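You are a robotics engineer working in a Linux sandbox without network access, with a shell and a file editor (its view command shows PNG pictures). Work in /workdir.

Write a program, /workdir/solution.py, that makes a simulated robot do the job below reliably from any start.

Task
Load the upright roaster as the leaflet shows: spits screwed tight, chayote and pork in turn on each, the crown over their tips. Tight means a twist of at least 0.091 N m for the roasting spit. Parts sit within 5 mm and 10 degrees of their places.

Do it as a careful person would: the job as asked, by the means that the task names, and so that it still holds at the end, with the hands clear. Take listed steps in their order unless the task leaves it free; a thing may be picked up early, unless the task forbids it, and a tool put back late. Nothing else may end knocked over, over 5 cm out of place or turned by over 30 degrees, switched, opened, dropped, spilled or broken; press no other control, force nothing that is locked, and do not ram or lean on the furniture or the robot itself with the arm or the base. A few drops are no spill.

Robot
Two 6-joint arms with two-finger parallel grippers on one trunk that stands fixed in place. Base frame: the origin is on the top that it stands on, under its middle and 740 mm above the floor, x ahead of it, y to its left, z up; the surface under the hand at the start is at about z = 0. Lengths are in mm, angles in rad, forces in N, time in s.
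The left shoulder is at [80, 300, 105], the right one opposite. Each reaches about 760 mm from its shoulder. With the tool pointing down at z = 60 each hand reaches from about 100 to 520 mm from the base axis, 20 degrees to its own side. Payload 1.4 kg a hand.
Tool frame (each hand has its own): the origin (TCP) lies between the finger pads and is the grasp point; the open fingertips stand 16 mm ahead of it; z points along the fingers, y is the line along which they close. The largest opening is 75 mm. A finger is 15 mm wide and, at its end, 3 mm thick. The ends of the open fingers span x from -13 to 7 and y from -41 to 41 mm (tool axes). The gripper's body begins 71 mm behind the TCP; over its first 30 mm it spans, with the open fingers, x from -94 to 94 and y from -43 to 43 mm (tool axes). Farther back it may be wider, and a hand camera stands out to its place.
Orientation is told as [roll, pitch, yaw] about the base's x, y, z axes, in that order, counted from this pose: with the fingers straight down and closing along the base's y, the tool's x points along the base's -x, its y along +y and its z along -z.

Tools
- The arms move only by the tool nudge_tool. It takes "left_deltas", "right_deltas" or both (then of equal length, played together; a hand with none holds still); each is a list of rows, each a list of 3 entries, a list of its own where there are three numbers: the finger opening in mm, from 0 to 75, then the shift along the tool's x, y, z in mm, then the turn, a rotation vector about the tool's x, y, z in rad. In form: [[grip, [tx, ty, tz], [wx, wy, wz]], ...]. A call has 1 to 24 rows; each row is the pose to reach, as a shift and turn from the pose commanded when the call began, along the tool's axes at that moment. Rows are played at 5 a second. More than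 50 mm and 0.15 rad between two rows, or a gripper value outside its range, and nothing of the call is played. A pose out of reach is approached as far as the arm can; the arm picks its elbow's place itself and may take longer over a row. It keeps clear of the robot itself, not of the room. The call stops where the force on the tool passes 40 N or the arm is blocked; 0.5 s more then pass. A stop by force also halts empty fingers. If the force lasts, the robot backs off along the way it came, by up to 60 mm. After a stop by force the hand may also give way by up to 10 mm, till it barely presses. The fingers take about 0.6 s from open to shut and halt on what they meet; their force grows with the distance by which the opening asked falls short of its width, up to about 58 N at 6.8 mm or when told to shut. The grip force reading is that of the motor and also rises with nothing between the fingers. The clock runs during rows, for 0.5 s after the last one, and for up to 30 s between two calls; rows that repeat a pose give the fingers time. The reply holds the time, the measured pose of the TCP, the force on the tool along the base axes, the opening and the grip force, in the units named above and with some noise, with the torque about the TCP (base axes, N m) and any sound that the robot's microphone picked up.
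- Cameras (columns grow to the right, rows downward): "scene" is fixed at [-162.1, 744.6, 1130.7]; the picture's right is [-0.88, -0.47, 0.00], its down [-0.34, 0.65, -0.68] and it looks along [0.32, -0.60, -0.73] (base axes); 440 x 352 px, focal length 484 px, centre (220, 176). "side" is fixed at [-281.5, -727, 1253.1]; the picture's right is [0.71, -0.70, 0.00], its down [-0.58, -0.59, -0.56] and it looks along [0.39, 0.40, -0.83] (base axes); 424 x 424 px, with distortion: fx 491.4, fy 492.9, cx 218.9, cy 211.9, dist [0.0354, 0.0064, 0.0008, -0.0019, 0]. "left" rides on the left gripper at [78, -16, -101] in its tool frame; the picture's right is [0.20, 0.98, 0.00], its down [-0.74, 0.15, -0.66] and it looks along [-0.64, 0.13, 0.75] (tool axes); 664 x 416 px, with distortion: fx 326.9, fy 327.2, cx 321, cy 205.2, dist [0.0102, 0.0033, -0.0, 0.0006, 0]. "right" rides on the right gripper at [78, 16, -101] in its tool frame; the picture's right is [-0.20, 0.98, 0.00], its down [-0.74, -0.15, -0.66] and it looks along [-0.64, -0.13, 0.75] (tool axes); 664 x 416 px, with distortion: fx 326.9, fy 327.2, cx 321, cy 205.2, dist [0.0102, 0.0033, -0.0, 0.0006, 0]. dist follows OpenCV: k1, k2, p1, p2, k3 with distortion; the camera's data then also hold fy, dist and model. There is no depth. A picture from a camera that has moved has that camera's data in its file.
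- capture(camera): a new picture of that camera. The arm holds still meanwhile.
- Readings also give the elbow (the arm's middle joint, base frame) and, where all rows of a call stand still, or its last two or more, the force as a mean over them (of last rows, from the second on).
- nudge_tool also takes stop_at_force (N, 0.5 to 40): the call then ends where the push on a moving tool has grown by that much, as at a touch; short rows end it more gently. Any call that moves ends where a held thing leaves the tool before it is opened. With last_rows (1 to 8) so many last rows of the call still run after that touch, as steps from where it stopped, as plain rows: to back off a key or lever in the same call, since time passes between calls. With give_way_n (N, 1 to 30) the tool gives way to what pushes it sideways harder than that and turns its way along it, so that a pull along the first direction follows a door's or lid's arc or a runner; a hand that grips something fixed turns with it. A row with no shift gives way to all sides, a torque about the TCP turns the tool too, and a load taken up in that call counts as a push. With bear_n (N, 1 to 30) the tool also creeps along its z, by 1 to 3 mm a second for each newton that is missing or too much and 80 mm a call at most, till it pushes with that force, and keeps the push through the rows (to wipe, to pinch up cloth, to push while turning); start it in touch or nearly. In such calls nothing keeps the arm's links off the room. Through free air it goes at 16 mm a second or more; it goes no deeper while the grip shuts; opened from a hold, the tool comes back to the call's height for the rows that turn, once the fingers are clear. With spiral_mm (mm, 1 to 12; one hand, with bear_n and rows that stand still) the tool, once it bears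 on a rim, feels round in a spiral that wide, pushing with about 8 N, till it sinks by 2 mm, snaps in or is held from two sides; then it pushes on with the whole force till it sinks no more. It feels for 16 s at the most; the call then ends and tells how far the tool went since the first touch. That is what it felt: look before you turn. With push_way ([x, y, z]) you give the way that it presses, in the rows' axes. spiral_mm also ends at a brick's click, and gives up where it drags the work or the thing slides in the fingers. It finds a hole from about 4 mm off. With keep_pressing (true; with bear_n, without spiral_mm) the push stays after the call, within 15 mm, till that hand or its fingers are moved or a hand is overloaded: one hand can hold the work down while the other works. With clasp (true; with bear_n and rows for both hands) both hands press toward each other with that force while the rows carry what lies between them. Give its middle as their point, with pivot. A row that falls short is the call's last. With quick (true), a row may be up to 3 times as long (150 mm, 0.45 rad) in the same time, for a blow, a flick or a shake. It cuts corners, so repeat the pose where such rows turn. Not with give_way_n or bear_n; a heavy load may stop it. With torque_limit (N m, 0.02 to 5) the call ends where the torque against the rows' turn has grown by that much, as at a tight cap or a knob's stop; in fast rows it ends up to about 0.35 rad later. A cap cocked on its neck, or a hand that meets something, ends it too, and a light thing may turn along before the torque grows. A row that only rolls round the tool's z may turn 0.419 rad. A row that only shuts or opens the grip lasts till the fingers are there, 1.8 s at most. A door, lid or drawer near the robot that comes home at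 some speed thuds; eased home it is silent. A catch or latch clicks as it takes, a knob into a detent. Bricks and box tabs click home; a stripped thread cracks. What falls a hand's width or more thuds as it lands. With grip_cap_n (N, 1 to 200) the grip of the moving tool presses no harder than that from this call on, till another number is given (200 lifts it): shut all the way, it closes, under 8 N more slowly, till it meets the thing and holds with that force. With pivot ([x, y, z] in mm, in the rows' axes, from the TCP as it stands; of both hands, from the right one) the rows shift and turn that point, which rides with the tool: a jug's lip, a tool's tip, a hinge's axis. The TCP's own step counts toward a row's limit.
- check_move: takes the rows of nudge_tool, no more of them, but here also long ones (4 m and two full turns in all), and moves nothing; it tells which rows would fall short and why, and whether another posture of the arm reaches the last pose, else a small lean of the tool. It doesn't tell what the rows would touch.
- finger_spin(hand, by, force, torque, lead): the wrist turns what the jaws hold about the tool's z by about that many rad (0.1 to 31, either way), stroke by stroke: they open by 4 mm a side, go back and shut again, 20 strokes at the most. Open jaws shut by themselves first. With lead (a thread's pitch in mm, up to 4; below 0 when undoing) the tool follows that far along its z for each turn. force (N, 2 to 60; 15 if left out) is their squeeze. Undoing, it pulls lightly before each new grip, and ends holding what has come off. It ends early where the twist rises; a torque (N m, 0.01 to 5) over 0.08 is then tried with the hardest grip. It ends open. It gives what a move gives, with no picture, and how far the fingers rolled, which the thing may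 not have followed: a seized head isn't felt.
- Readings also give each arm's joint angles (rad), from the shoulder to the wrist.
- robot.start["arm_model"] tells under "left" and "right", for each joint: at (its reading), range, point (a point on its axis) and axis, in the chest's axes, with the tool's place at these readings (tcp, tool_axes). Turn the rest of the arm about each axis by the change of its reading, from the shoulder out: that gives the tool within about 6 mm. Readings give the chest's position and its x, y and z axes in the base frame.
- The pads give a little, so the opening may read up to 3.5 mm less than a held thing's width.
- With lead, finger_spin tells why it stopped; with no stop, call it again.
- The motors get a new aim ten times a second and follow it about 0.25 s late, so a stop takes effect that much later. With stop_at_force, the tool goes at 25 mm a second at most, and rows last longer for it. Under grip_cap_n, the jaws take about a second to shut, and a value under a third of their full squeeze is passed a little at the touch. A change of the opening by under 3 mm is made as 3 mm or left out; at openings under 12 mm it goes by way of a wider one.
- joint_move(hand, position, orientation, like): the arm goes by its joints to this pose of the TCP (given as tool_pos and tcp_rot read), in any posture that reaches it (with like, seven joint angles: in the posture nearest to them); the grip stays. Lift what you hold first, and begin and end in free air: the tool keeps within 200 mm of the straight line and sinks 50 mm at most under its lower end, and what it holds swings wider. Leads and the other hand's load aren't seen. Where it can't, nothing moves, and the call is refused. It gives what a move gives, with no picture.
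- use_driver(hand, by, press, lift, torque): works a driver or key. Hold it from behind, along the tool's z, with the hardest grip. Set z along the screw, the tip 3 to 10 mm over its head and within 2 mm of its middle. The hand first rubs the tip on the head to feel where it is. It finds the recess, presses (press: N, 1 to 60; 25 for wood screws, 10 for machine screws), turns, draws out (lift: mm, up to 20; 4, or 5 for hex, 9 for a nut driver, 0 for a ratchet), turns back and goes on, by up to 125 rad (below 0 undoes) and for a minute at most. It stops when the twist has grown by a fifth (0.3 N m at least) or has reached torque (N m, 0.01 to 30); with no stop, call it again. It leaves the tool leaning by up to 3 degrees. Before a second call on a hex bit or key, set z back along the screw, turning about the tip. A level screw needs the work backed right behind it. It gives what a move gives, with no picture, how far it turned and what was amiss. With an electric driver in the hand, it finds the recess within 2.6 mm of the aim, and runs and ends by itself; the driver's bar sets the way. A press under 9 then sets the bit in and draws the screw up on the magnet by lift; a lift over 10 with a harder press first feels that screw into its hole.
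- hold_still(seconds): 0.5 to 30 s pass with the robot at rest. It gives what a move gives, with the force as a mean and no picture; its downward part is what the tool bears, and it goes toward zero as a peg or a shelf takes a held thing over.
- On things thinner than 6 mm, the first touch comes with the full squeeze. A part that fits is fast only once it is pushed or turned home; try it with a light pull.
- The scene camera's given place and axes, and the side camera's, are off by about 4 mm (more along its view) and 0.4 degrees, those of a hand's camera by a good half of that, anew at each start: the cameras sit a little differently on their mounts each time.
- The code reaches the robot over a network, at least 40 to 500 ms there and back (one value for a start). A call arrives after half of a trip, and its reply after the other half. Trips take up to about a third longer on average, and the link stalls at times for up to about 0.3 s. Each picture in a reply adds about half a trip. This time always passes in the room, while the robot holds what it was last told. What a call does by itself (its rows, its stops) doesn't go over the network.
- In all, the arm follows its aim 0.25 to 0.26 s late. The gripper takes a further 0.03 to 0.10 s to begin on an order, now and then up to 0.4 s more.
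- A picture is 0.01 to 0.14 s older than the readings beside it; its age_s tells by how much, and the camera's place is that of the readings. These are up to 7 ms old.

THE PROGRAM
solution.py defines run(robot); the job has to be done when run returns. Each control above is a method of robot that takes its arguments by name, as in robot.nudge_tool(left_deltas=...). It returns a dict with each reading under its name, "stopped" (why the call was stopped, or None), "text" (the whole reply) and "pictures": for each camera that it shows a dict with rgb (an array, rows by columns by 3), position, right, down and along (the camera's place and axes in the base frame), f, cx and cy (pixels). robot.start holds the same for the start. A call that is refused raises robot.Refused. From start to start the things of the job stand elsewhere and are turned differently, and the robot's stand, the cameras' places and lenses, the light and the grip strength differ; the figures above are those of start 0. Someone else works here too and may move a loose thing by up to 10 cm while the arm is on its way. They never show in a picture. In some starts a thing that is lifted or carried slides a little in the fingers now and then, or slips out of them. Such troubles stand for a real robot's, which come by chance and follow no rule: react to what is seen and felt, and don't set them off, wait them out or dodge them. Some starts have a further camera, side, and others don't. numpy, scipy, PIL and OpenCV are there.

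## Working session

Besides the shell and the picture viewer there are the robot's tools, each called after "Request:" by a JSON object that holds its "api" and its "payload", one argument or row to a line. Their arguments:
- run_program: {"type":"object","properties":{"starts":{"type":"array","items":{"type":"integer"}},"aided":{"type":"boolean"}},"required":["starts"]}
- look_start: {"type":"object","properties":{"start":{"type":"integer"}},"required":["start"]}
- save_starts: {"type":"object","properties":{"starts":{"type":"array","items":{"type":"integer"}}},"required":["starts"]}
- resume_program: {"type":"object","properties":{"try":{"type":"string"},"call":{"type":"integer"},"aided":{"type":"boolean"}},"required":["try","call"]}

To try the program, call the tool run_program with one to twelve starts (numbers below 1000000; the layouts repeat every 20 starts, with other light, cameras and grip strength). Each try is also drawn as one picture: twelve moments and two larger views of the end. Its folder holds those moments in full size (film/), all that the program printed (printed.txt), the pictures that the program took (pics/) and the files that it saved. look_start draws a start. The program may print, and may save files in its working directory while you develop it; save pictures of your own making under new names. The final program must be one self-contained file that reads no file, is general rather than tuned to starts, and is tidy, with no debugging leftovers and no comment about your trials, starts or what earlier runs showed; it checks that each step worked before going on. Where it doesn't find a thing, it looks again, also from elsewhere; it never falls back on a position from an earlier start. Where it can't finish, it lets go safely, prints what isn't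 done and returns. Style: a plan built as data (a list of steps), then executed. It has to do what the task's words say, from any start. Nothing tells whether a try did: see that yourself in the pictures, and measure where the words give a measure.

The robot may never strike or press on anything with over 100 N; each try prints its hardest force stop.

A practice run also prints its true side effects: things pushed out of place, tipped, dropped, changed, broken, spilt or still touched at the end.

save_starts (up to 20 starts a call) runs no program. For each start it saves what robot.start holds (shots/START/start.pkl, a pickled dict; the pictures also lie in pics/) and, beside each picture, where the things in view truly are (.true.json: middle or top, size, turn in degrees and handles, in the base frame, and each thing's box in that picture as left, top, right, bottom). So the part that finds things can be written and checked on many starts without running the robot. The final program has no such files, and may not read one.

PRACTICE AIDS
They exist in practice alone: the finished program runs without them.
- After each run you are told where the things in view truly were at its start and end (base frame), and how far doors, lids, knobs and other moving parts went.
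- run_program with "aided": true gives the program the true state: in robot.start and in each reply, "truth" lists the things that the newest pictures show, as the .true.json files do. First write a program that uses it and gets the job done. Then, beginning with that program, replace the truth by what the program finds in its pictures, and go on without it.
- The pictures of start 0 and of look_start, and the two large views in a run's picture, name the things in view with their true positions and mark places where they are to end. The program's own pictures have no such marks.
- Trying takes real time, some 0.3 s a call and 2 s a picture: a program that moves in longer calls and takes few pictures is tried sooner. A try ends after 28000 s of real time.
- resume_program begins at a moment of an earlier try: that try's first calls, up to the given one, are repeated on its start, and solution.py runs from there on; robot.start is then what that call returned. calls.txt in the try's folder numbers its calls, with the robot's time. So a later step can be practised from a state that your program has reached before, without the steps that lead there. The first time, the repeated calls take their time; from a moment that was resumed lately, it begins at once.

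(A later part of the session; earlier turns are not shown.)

```bash
cd /workdir; sed -n 561,1130p solution.py
```

```text
        path = [self.q]
        for i in range(0, len(p), 10):
            path.extend(self.posture(p[i:i + 10], axes[i:i + 10], path[-1]))
        path = path[1:] + self.sag + self.LAG * np.tanh(np.diff(path, axis=0) / (0.03 * DEG))
        return self.follow(list(path) + [path[-1]] * rest, step=45.0, **options)

    def line(self, p, axes=None, step=8.0, **options):
        p0, axes0 = self.pose()
        turn = np.zeros(3) if axes is None else rotvec(axes0.T @ axes)
        n = int(np.ceil(max(norm(p - p0) / step, norm(turn) / 0.08, 1)))
        t = np.arange(1, n + 1)[:, None] / n
        return self.trace(p0 + t * (p - p0), axes0 @ rot(t * turn), **options)

    def settle(self, p, axes, point=np.zeros(3), within=1.0):
        """In free air, creep onto a pose till a point of the tool is close to where it should be; its height matters less."""
        for creep in range(6):
            now, now_axes = self.pose()
            error = now + now_axes @ point - p - axes @ point
            if norm(error * [1, 1, 0.25]) < within + 0.1 * creep:
                break
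            if creep:
                self.sag = np.clip(self.sag + 0.4 * (self.posture(p, axes, self.q) - self.q), -DEG, DEG)
            self.line(p + np.clip(error[2], -1.5, 1.5) * (creep > 0) * Z, axes, step=4.0)
        return error

    def lower(self, p, axes, early=6.0, beyond=6.0, force=8.0):
        """Go down to a pose and a little beyond it, feeling for a touch. Tells how far above the pose it came; None without one.

        The joints' friction stops the hand too, but only a touch stops it twice at one height.
        """
        heights = [np.inf]
        while len(heights) < 10:
            far = self.pose()[0][2] > p[2] + early + 2 and len(heights) == 1
            if not (far and self.line(p + early * Z, axes, step=5.0, rest=0, stop_at_force=force + 3)
                    or self.line(p - beyond * Z, axes, step=1.2, stop_at_force=force)):
                return None
            heights.append(self.pose()[0][2] - p[2])
            if heights[-2] - heights[-1] < 1.0:
                break
        return heights[-1]

    def lift(self, rise):
        """Go straight up, as far as the arm can."""
        p, axes = self.pose()
        rises = np.linspace(0, rise, 12)
        slack = self.chain.solve(p + np.outer(rises, Z), axes, self.q)[1]
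        self.line(p + rises[np.cumprod(slack > min(slack[0], 0.005) - 0.002).sum() - 1] * Z)

    def rest(self):
        """Make the pose that the hand has reached its command."""
        self.aim = self.q
        with contextlib.suppress(Trouble):
            self.link.call("joint_move", hand=self.name, position=self.read("tool_pos").tolist(),
                           orientation=self.read("tcp_rot").tolist(), like=self.read("joint angles").tolist())

    def work_fingers(self, openings, newtons=200):
        self.opening = openings[-1]
        self.send([[float(opening), [0, 0, 0], [0, 0, 0]] for opening in openings], grip_cap_n=newtons)

    def grip(self, opening, newtons=200):
        """Open or shut the fingers where they stand; gives the gap."""
        self.work_fingers([opening] * (2 if opening > self.gap else 6), newtons)
        return self.gap


class Link:
    """The robot, with its newest readings."""

    def __init__(self, robot):
        self.robot, self.reading = robot, dict(robot.start)

    def call(self, control, **arguments):
        try:
            reply = getattr(self.robot, control)(**arguments)
        except self.robot.Refused as refusal:
            raise Trouble(f"{control} was refused: {refusal}") from None
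        self.reading.update({k: v for k, v in reply.items() if k != "pictures"})
        return reply

    def picture(self, camera):
        return self.call("capture", camera=camera)["pictures"][camera]


# ---------------------------------------------------------------- the foot
BLUE = 0.22


def find_foot(view):
    """The middle of the blue dish, from the circle that its outline makes at the rim's height; or None.

    A circle that comes out too wide or too narrow tells how far off a near camera's height is.
    """
    best, most = None, 0.3
    chance = np.random.default_rng(0)
    for patch in blobs(opened(view.blue - view.red > BLUE), 150)[:4]:
        uv = outline(patch)
        points = view.on_plane(uv[view.shows(uv, 3)], RIM_Z)[:, :2]
        if len(points) < 30:
            continue
        terms = np.column_stack([2 * points, np.ones(len(points))])
        for _ in range(80):
            near = chance.choice(len(points), 3, replace=False)
            for _ in range(2):
                *centre, rest = np.linalg.lstsq(terms[near], norm(points[near]) ** 2, rcond=None)[0]
                radius = np.sqrt(max(rest + norm(centre) ** 2, 0))
                near = np.abs(norm(points - centre) - radius) < 2.5 + 1 / view.scale(at_height(centre, 0))
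            sunk = (view.pos[2] - RIM_Z) * (FOOT_R / max(radius, 1) - 1)
            if abs(sunk) > 45 or not 120 < centre[0] < 560 or abs(centre[1]) > 600:
                continue
            arc = len(np.unique(np.floor(bearing(points[near] - centre) / (5 * DEG)))) / 72
            inside = view.project(circle(at_height(centre, RIM_Z), 0.75 * radius))
            if arc > most and view.sample(np.float32(patch), inside[view.shows(inside)]).sum() > 12:
                ray = at_height(centre, RIM_Z) - view.pos
                best, most = at_height(centre, 0) - ray / ray[2] * sunk * (ray[2] > -600), arc
    return best


def stud_pixels(view, origin):
    """Middles of the small patches that aren't blue on the dish's floor."""
    middle = origin + (FLOOR_Z + STUD_H / 2) * Z
    floor = np.zeros(view.grey.shape, np.uint8)
    cv2.fillConvexPoly(floor, np.int32(view.project(circle(middle, STUD_CIRCLE + 20))), 1)
    floor = (floor > 0) & (view.free > 0)
    if floor.sum() < 200:
        return np.zeros((0, 2))
    blueness = view.blue - view.red
    dull = floor & (blueness < 0.55 * np.percentile(blueness[floor], 20))
    inner = cv2.erode(np.uint8(floor), np.ones((3, 3)), borderValue=0) > 0
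    whole = view.scale(middle) ** 2 * 6 * STUD_H
    found = np.reshape([centroid(p) for p in blobs(dull, 0.15 * whole) if p.sum() < 2.5 * whole and inner[p].all()], (-1, 2))
    return found[np.abs(apart(view.on_plane(found, middle[2]), middle) - STUD_CIRCLE) < 8]


def sight_foot(view, origin, yaw=None):
    """Fit the dish to a picture, tilt and height left free.

    Gives (origin, axes, information) of the dish in the picture's frame, or None.
    """
    ring = heading(np.arange(120) * 3 * DEG)
    sigma = np.array([2.5 * DEG, 2.5 * DEG, 10.0, 30.0, 30.0, 12.0]) / 0.7
    x, studs, model = np.zeros(6), np.zeros((0, 2)), np.zeros((0, 3))

    def pixels(points, x):
        return view.project(origin + x[3:] + points @ rot(x[:3] * [1, 1, 0]).T)

    rim = FOOT_R * ring + RIM_Z * Z
    blueness, excess = view.blue - view.red, view.rgb[..., 2] - view.rgb[..., 0]
    for reach in (8 * view.scale(origin) + 3, 6.0, 3.5, 2.5):
        uv = pixels(rim, x)
        normals = outward(uv)
        found, good = view.edges(excess, uv, normals, reach, 3)
        good &= (view.sample(blueness, found - 2.5 * normals) > BLUE) & (view.sample(blueness, found + 4 * normals) < BLUE)
        if good.sum() < 25:
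            return None
        if reach < 3:
            studs = stud_pixels(view, origin + x[3:])
            angles = bearing(view.on_plane(studs, origin[2] + x[5] + FLOOR_Z + STUD_H / 2) - origin - x[3:])
            if len(studs):
                seen = np.angle(np.exp(3j * angles).sum()) / 3
                yaw = seen if yaw is None else yaw + wrap(seen - yaw, 120 * DEG)
                keep = np.abs(wrap(angles - yaw, 120 * DEG)) < 8 * DEG
                studs, angles = studs[keep], angles[keep]
                model = STUD_CIRCLE * heading(angles - wrap(angles - yaw, 120 * DEG)) + (FLOOR_Z + STUD_H / 2) * Z

        def residuals(x):
            across = np.sum((pixels(rim[good], x) - found[good]) * normals[good], 1)
            return np.concatenate([across, (pixels(model @ rot(x[2] * Z).T, x) - studs).ravel()])

        x, r, information = robust_fit(residuals, x, [1e-4] * 3 + [0.02] * 3, sigma, soft=max(0.6, reach / 5))
    if np.sum(np.abs(r[:good.sum()]) < 1) < max(22, 0.6 * good.sum()):
        return None
    return dict(origin=origin + x[3:], axes=rot(x[:3] * [1, 1, 0]) @ rot((x[2] + (yaw or 0)) * Z), information=information, studs=len(studs))


def table_gain(view, centre):
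    """Colour gains that make the table round the dish grey."""
    uv = view.project(np.concatenate([circle(at_height(centre, 0), FOOT_R + d, n=90) for d in (18, 26, 34)]))
    uv = uv[view.shows(uv)]
    plain = np.abs(view.sample(view.blue - view.red, uv)) < 0.16
    return neutral_gain(view.sample(view.raw, uv[plain])) if plain.sum() > 30 else view.gain


def fingertip_pixels(arm, views):
    """Where the two open fingertips show, from the brightest that each pixel was in several pictures."""
    bright = np.max([v.grey / np.median(v.grey[v.free > 0]) for v in views], 0).astype(np.float32)
    pos, axes = arm.seat
    tips, found = np.array([[6.3, side * (views[0].gap / 2 + 1.7), TIP_Z] for side in (-1, 1)]), []
    for u, v in np.int32(views[0].pixel((tips - pos) @ axes)):
        window = cv2.resize(bright[v - 25:v + 35, u - 30:u + 30], None, fx=4, fy=4, interpolation=cv2.INTER_CUBIC)
        dark = window < 0.5 * (np.percentile(window[:60], 30) + np.percentile(window[160:], 8))
        patches = [p for p in blobs(opened(dark, 5), 800) if p[-1].any()]
        if not patches:
            return tips[:0], np.zeros((0, 2))
        rows, columns = np.nonzero(patches[0])
        top = rows <= rows.min() + 8
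        found.append([(columns[top].mean() + 0.5) / 4 - 0.5 + u - 30, rows.min() / 4 - 0.5 + v - 25])
    return tips, np.array(found)



def calibrate(arm, sightings, foot, first):
    """Fit the arm's errors and its camera's seat to several sightings of the dish. Gives the dish and the misfit.

    The first arm tells where the dish is; the second is placed so that it agrees.
    """
    play = np.array([0.1, 0.08, 0.08, 0.12, 0.15, 0.4]) * DEG
    tips, tip_pixels = fingertip_pixels(arm, [view for view, _ in sightings])
    q = np.array([view.q for view, _ in sightings])
    home = arm.nominal.solve(at_height(arm.nominal.base, 130) + 340 * X, DOWN)[0]
    local, whiten = [], []
    for view, s in sightings:
        local.append((view.axes.T @ (s["origin"] - view.pos), view.axes.T @ s["axes"]))
        _, _, axes, points = arm.chain.links(view.q)
        jac = np.concatenate([axes, np.cross(axes, s["origin"] - points)], 1).T * play
        spread = np.linalg.inv(s["information"] + np.diag([1, 1, 1e-3, 1e-4, 1e-4, 1e-4])) * 0.7 ** 2
        whiten.append(np.linalg.inv(np.linalg.cholesky(spread + jac @ jac.T + np.diag([1e-6] * 3 + [0.1] * 3))))
    origins, frames = (np.array(a) for a in zip(*local))
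    yaw = bearing(sightings[0][1]["axes"][:, 0])
    yaw = yaw if first else yaw + wrap(bearing(foot.axes[:, 0]) - yaw, 120 * DEG)
    sigma = np.concatenate([np.array([1.5, 1, 1, 3, 2, 3, 1, 1]) * DEG, [2.5, 2.5, 3] if first else [15, 15, 3],
                            [2.0] * 3, [0.2 * DEG] * 3, [50, 50, 1] if first else [0.05, 0.05, 1e-4]])
    mean = np.concatenate([np.zeros(17), foot.pos[:2], [yaw]])

    def residuals(x):
        arm.chain = arm.nominal.bent(x[:6], x[6:8], x[8:11], home)
        arm.seat = arm.nominal_seat[0] + x[11:14], arm.nominal_seat[1] @ rot(x[14:17])
        pos, axes = arm.camera(*arm.chain.pose(q))
        turns = rotvec(axes @ frames @ rot(-x[19] * Z))
        errors = np.concatenate([turns, pos + np.einsum("nij,nj->ni", axes, origins) - at_height(x[17:19], 0)], 1)
        seat = (arm.lens.pixel((tips - arm.seat[0]) @ arm.seat[1]) - tip_pixels).ravel() / 0.5
        return np.concatenate([np.einsum("nij,nj->ni", whiten, errors).ravel(), seat])

    x = mean
    for soft in (100.0, 10.0, 2.5):
        x, r, _ = robust_fit(residuals, x, np.minimum(sigma / 300, 0.01), sigma, mean, soft=soft)
    return Roaster(x[17:19], x[19]) if first else foot, float(np.sqrt(np.mean(np.minimum(r ** 2, 25))))


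# ---------------------------------------------------------------- the parts' shapes
def balls(centres, radius):
    centres = np.reshape(centres, (-1, 3))
    return np.column_stack([centres, np.broadcast_to(radius, len(centres))])


def between(a, b):
    """The gap between two sets of balls."""
    return np.min(norm(a[..., None, :3] - b[:, :3]) - a[..., None, 3] - b[:, 3], axis=(-1, -2), initial=np.inf)


def stroke(a, b, count, weight=1.0):
    """Points along a straight edge, with tangents as long as each point counts."""
    a, b = np.array(a, float), np.array(b, float)
    return a + (b - a) * (np.arange(count)[:, None] + 0.5) / count, np.tile(weight * (b - a) / count, (count, 1))


def hoop(centre, radius, count, weight=1.0):
    out = heading(np.arange(count) * 2 * np.pi / count)
    return centre + radius * out, np.cross(Z, out) * weight * radius * 2 * np.pi / count


def flanks(eye, radius, low, high, count):
    """The two lines that a cylinder round z shows to each eye."""
    spread = np.arccos(np.minimum(radius / apart(eye, 0 * Z), 1))
    points, tangents = stroke(low * Z, high * Z, count)
    return [(points + radius * heading(bearing(eye) + side * spread)[:, None], -side * tangents) for side in (-1, 1)]


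def drum(eye, radius, low, high, count=24, rounded=0.0):
    """The edges that a solid cylinder shows; with rounded rims, only its outline."""
    radius, low, high = radius - rounded, low + rounded, high - rounded
    found = flanks(eye, radius, low, high, count // 6)
    for height, up in ((low, -1), (high, 1)):
        points, tangents = hoop(height * Z, radius, count)
        wall, face = eye[:, :2] @ points[:, :2].T > radius ** 2, up * (eye[:, 2:] - height) > 0
        seen = up * (1.0 * wall - face) if rounded else wall | face
        found.append((points, tangents * seen[..., None]))
    return [(p + rounded * unit(np.cross(t, p - eye[:, None])), t) for p, t in found]


def grips(heights, pitches, best_pitch, yaws=(0,), leans=(0,)):
    """Ways to hold a thing round its axis: the pads' heights, the tool's axes, and a cost for each."""
    height, yaw, pitch, lean = (a.ravel() for a in np.meshgrid(heights, yaws, pitches, leans))
    cost = ((pitch - best_pitch) / 20) ** 2 + ((height - heights[0]) / 30) ** 2 + (yaw / 40) ** 2 + (lean / 4) ** 2
    return height, tool_axes(yaw * DEG, pitch * DEG, lean * DEG), cost


def pinch_table(places, yaws, pitches):
    """Ways to pinch a thing whose axis lies level: the place along that, and the tool's yaw, pitch and roll."""
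    return np.array(list(itertools.product(places, yaws, pitches, range(-21, 22, 7))), float).T


class Thing:
    """A rigid part. Its kind gives its shape, in its own axes: balls that cover it and the edges that an eye sees."""

    EDGES, PARTS, PINCHES, LEAST, share = "all_edges", (), np.zeros((4, 0)), 0.27, 1.0

    def __init__(self, pos, axes=np.eye(3)):
        self.pos, self.axes = np.array(pos, float), np.array(axes, float)

    def at(self, local):
        return self.pos + np.asarray(local, float) @ self.axes.T

    def moved(self, pos, axes):
        thing = copy.copy(self)
        thing.pos, thing.axes = pos, axes
        return thing

    def seen_from(self, p, axes):
        return self.moved((self.pos - p) @ axes, axes.T @ self.axes)

    def carried_by(self, p, axes):
        return self.moved(p + axes @ self.pos, axes @ self.axes)

    def adopt(self, other):
        self.pos, self.axes = other.pos, other.axes

    def balls(self):
        return balls(self.at(self.BALLS[:, :3]), self.BALLS[:, 3])

    def bounds(self):
        """Points a little outside the thing."""
        centres, radii = self.balls()[:, :3], self.BALLS[:, 3:]
        return centres + (radii + 3) * unit(centres - self.middle)

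    @property
    def middle(self):
        return self.at(self.BALLS[:, :3].mean(0))

    @property
    def tilt(self):
        return np.arccos(np.clip(self.axes[2, 2], -1, 1))

    @property
    def upright(self):
        return self.tilt < 45 * DEG

    @property
    def width(self):
        """The gap between the fingers, for a held thing."""
        return self.WIDTH

    @property
    def unwieldy(self):
        """Whether a thing is so held that the hand can't set it right."""
        return False

    def righted(self):
        """How a held thing comes to stand between the fingers, when it is let go on the ground."""
        return self

    def has_its_colour(self, view):
        """Bare metal has none to go by."""
        return True

    @property
    def doubt(self):
        """A cost for going after a thing that the pictures barely bore out."""
        return 60 * max(self.LEAST + 0.09 - self.share, 0)

    @property
    def play(self):
        """How far off its pose may be when the hand comes for it."""
        return self.PLAY

    def holds(self, held=None):
        """Tool poses for each way to hold the thing (or for the way it is held), at each turn in which it looks the same."""
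        turns = self.axes @ rot(np.outer(np.arange(self.TURNS) * 2 * np.pi / self.TURNS, Z))
        if held is not None:
            axes = turns[None] @ held.axes.T
            return self.pos - axes @ held.pos, axes
        height, axes, _ = self.GRIPS
        axes = turns @ axes[:, None]
        return self.at(np.outer(height, Z))[:, None] - axes @ PAD, axes

    def pinches(self, chosen=slice(None)):
        """Tool poses that have the thing between the fingertips, when its axis lies level."""
        along, yaw, pitch, roll = self.PINCHES[:, chosen, None]
        axes = rot(roll * DEG * self.axes[:, 2]) @ tool_axes(bearing(self.axes[:, 2]) + yaw[..., 0] * DEG, pitch[..., 0] * DEG)
        return self.at(along * Z) - axes @ PINCH, axes

    def pinch_costs(self, to_right):
        """For each pinch, how ill it suits setting the thing right, or else only moving it."""
        _, yaw, _, roll = self.PINCHES
        return np.where((yaw % 180 == 0) == to_right, (roll / 14) ** 2 + (0 if to_right else 7), np.inf)


class Round(Thing):
    """Its origin is its middle; the hole runs along z."""

    EDGES, TURNS, BOTTOM, TOP = "colour_edges", 24, -ROUND_H / 2, ROUND_H / 2
    WIDTH, OPENING, SQUEEZE, LIFT, HOVER = 39.0, 54.0, 3, 28.0, 10.0
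    PLAY, PLAY_IN_HAND, PLAY_IN_PLACE = ((5, 5, 0), (0, 0, 0)), ((3, 0.7, 1.5), (1.5, 4, 0)), ((2, 2, 4), (0, 0, 0))
    GRIPS = grips([0.0], range(-30, 41, 5), 10)
    PINCHES, PINCH_OPENING = pinch_table([0], [0, 90, 180, 270], [-30, -22, -14, -7, 14, 22, 30, 38]), OPENING
    BALLS = np.concatenate([balls(circle(0 * Z, 12.5, n=10), 8.5), balls(0 * Z, 8.5)])

    @property
    def play(self):
        return self.PLAY if self.upright else ((5, 5, 0), (0, 0, 6))

    @property
    def width(self):
        return ROUND_H if self.unwieldy else self.WIDTH

    @property
    def unwieldy(self):
        return abs(self.axes[1, 2]) > 0.7

    def righted(self):
        if self.unwieldy:
            return self
        axes = self.axes @ rot(np.pi * X * (self.axes[2, 2] > 0))
        pitch = np.arctan2(-axes[0, 2], -axes[2, 2])
        swing = np.clip(pitch, -33 * DEG, 45 * DEG) - pitch
        edge = self.pos + self.BOTTOM * axes[:, 2] + ROUND_R * np.sign(swing) * unit(np.cross(axes[:, 2], Y))
        return self.moved(edge + rot(swing * Y) @ (self.pos - edge), rot(swing * Y) @ axes)

    def edges(self, eye):
        mouth, tangents = hoop(0 * Z, HOLE_R - 0.3, 12, 1.5)
        return drum(eye, ROUND_R, self.BOTTOM, self.TOP, 30, 3.0) + [(mouth + np.sign(eye[:, None, 2:]) * 7.5 * Z, tangents)]

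    def has_its_colour(self, view):
        uv = view.project(self.at(np.concatenate([circle(self.TOP * Z, r) for r in (9, 13, 17)])))
        shown = {kind: view.sample(np.float32(kind.colour(view)), uv)[view.shows(uv)].sum() for kind in (Chayote, Pork)}
        return shown[type(self)] > max(12, 0.6 * sum(shown.values()))


class Chayote(Round):
    name = "chayote round"

    @staticmethod
    def colour(view):
        return (view.red < 0.07 + 0.1 * view.blue) & (view.blue < np.where(view.grey > 215, -0.1, -0.2))


class Pork(Round):
    name = "pork round"

    @staticmethod
    def colour(view):
        return (view.red + 0.6 * view.blue > 0.2) & (view.blue > -0.17) & (view.red > 0.2)


class Nut(Thing):
    """A spit's lower end. The hand leans so that the rod passes between its slide and its camera."""

    name, LEAST, TURNS = "nut", 0.2, 36
    WIDTH, OPENING, SQUEEZE, LIFT = 27.5, 42.0, 200, 18.0
    PLAY = (2.5, 2.5, 0), (0, 0, 0)
    GRIPS = grips([14.0], [-15, -19, -23], -19, leans=[0, -4, 4, -8, 8])
    BALLS = np.concatenate([balls(circle(z * Z, 8, n=6), 7.0) for z in (7, 15)])

    def edges(self, eye):
        return drum(eye, NUT_R - 0.3, 0.3, NUT_H - 0.3)


class Facets(Nut):
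    def edges(self, eye):
        points, tangents = stroke(2 * Z, 17 * Z, 2)
        return [(points + NUT_R * heading(bearing(eye) + a * DEG)[:, None], tangents) for a in range(-50, 51, 20)]


class Rod(Thing):
    BALLS = balls(np.outer(np.arange(25, 110, 6), Z), 3.5)

    def edges(self, eye, low=NUT_H + 2):
        return flanks(eye, ROD_R, low, SPIT_L - 5, 12) + flanks(eye, ROD_R / 2, SPIT_L - 4, SPIT_L, 2)


class Spit(Thing):
    """Its origin is the middle of the nut's underside; z runs to the tip."""

    name, PARTS, LEAST = "spit", (Nut, Rod, Facets), 0.24
    TURNS, BOTTOM, TOP = 36, 0.0, SPIT_L
    WIDTH, OPENING, SQUEEZE, LIFT = 6.0, 24.0, 200, 50.0
    PLAY, PLAY_IN_HAND = ((5, 5, 0), (0, 0, 0)), ((1.5, 0.5, 1), (1, 2, 0))
    GRIPS = grips([80.0, 68.0, 56.0, 92.0], range(-10, 36, 5), 0)
    PINCHES, PINCH_OPENING = pinch_table([92, 80, 66, 46], [0, 180], range(-30, 41, 5)), 20.0
    STEEPEST, ROCK = 62 * DEG, 17 * DEG
    BALLS = np.concatenate([Nut.BALLS, Rod.BALLS])

    def edges(self, eye):
        return [edge for part in self.PARTS for edge in part.edges(self, eye)]

    @property
    def play(self):
        return self.PLAY if self.upright else ((5, 5, 3), (0, 0, 3))

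    @property
    def lean(self):
        """How far a held spit still leans when the hand has swung it as near to upright as it can."""
        return max(np.pi - self.tilt - self.STEEPEST, 0.0)

    @property
    def unwieldy(self):
        return self.lean > self.ROCK

    def righted(self):
        if self.unwieldy:
            return self
        hinge = unit(np.cross(Z, self.axes[:, 2]))
        edge, turn = self.pos + NUT_R * np.cross(self.axes[:, 2], hinge), rot(self.lean * hinge)
        return self.moved(edge + turn @ (self.pos - edge), turn @ self.axes)

    def pinch_costs(self, to_right):
        along, _, pitch, roll = self.PINCHES
        lean = np.arccos(-self.pinches()[1][..., 2] @ self.axes[:, 2]) - self.STEEPEST
        ease = np.maximum(lean / (7 * DEG), 0) ** 2 + ((along - 82) / 10) ** 2 if to_right else 7 + (pitch / 18) ** 2 + np.abs(along - 60) / 20
        return np.where((lean < self.ROCK) == to_right, ease + (roll / 7) ** 2, np.inf)


class Crown(Thing):
    """Its origin is the middle of its underside; one eye lies along x."""

    name, TURNS, BOTTOM, TOP = "crown", 3, 0.0, KNOB_Z
    WIDTH, OPENING, SQUEEZE, LIFT, HOVER = 23.5, 40.0, 30, 30.0, 16.0
    PLAY, PLAY_IN_HAND, PLAY_IN_PLACE = ((5, 5, 2), (0, 0, 3)), ((2, 0.7, 2), (1, 3, 3)), ((2, 2, 3), (0, 0, 2))
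    GRIPS = grips([21.0], range(-10, 31, 5), 10, yaws=range(-45, 61, 15))
    BALLS = np.concatenate([balls(circle(2 * Z, r, n=3), 6.0) for r in (16, 26, 36)] + [balls([[0, 0, 8], [0, 0, 20]], 13)]
                           + [balls(circle(eye, 8, n=6), 4.5) for eye in circle(3 * Z, STUD_CIRCLE, n=3)])

    def edges(self, eye):
        middle = STUD_CIRCLE * X + CROWN_H * Z
        arm = [hoop(middle, 12, 14), hoop(middle, 4.4, 10, 1.5)] + [stroke([18, y, 5], [40, y, 5], 3) for y in (-6.2, 6.2)]
        turns = rot(np.outer(np.arange(3) * 120 * DEG, Z))
        return drum(eye, KNOB_R, 16, KNOB_Z, 18, 2.0) + [(p @ turn.T, t @ turn.T) for turn in turns for p, t in arm]


class Roaster(Thing):
    """The foot with what has been put on it. Its origin is on the table; the first stud lies along x."""

    name, LEAST = "roaster", 0.2
    STUDS = circle(FLOOR_Z * Z, STUD_CIRCLE, n=3)
    BALLS = balls(circle(15 * Z, FOOT_R - 6, n=60), 8.0)

    def __init__(self, pos, yaw=0.0):
        super().__init__(at_height(pos, 0), rot(yaw * Z))
        self.stacks = [], [], [], []

    def level(self, k):
        """The height of the place for the next part on a stud."""
        return FLOOR_Z + (NUT_H + ROUND_H * (len(self.stacks[k]) - 1) if self.stacks[k] else 0)

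    def place(self, kind, k):
        """A part in its place: next on a stud or, in the middle, over all three."""
        return kind(at_height(self.pos if k == MIDDLE else self.at(self.STUDS[k]), self.level(k % MIDDLE) - kind.BOTTOM), self.axes)

    def balls(self):
        local = [self.BALLS] + [balls(circle(self.level(0) * Z, r, n=3), 18.0) for r in (0, 25, 52) if self.stacks[MIDDLE]]
        for k, stud in enumerate(self.STUDS):
            local.append(Spit(stud).balls() if self.stacks[k] else balls(stud + 8 * Z, 4.0))
            local += [Round(stud + (NUT_H + ROUND_H * (i + 0.5)) * Z).balls() for i in range(len(self.stacks[k]) - 1)]
        local = np.concatenate(local)
        return balls(self.at(local[:, :3]), local[:, 3])

    def edges(self, eye):
        found = [hoop(RIM_Z * Z, FOOT_R, 90, 0.5)]
        for k, stud in enumerate(self.STUDS):
            if self.stacks[k]:
                edges = Rod.edges(self, eye - stud, self.level(k) - FLOOR_Z + 1)
            else:
                edges = [(p, 2 * t) for p, t in drum(eye - stud, STUD_R, 0, STUD_H, 12, 0.5)]
            found += [(p + stud, t) for p, t in edges]
        return found


class Leaflet(Thing):
    """Its origin is the middle of its lower edge; x points behind it."""

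    LEAN, HALF, LENGTH = 30 * DEG, 210.0, 295.0
```

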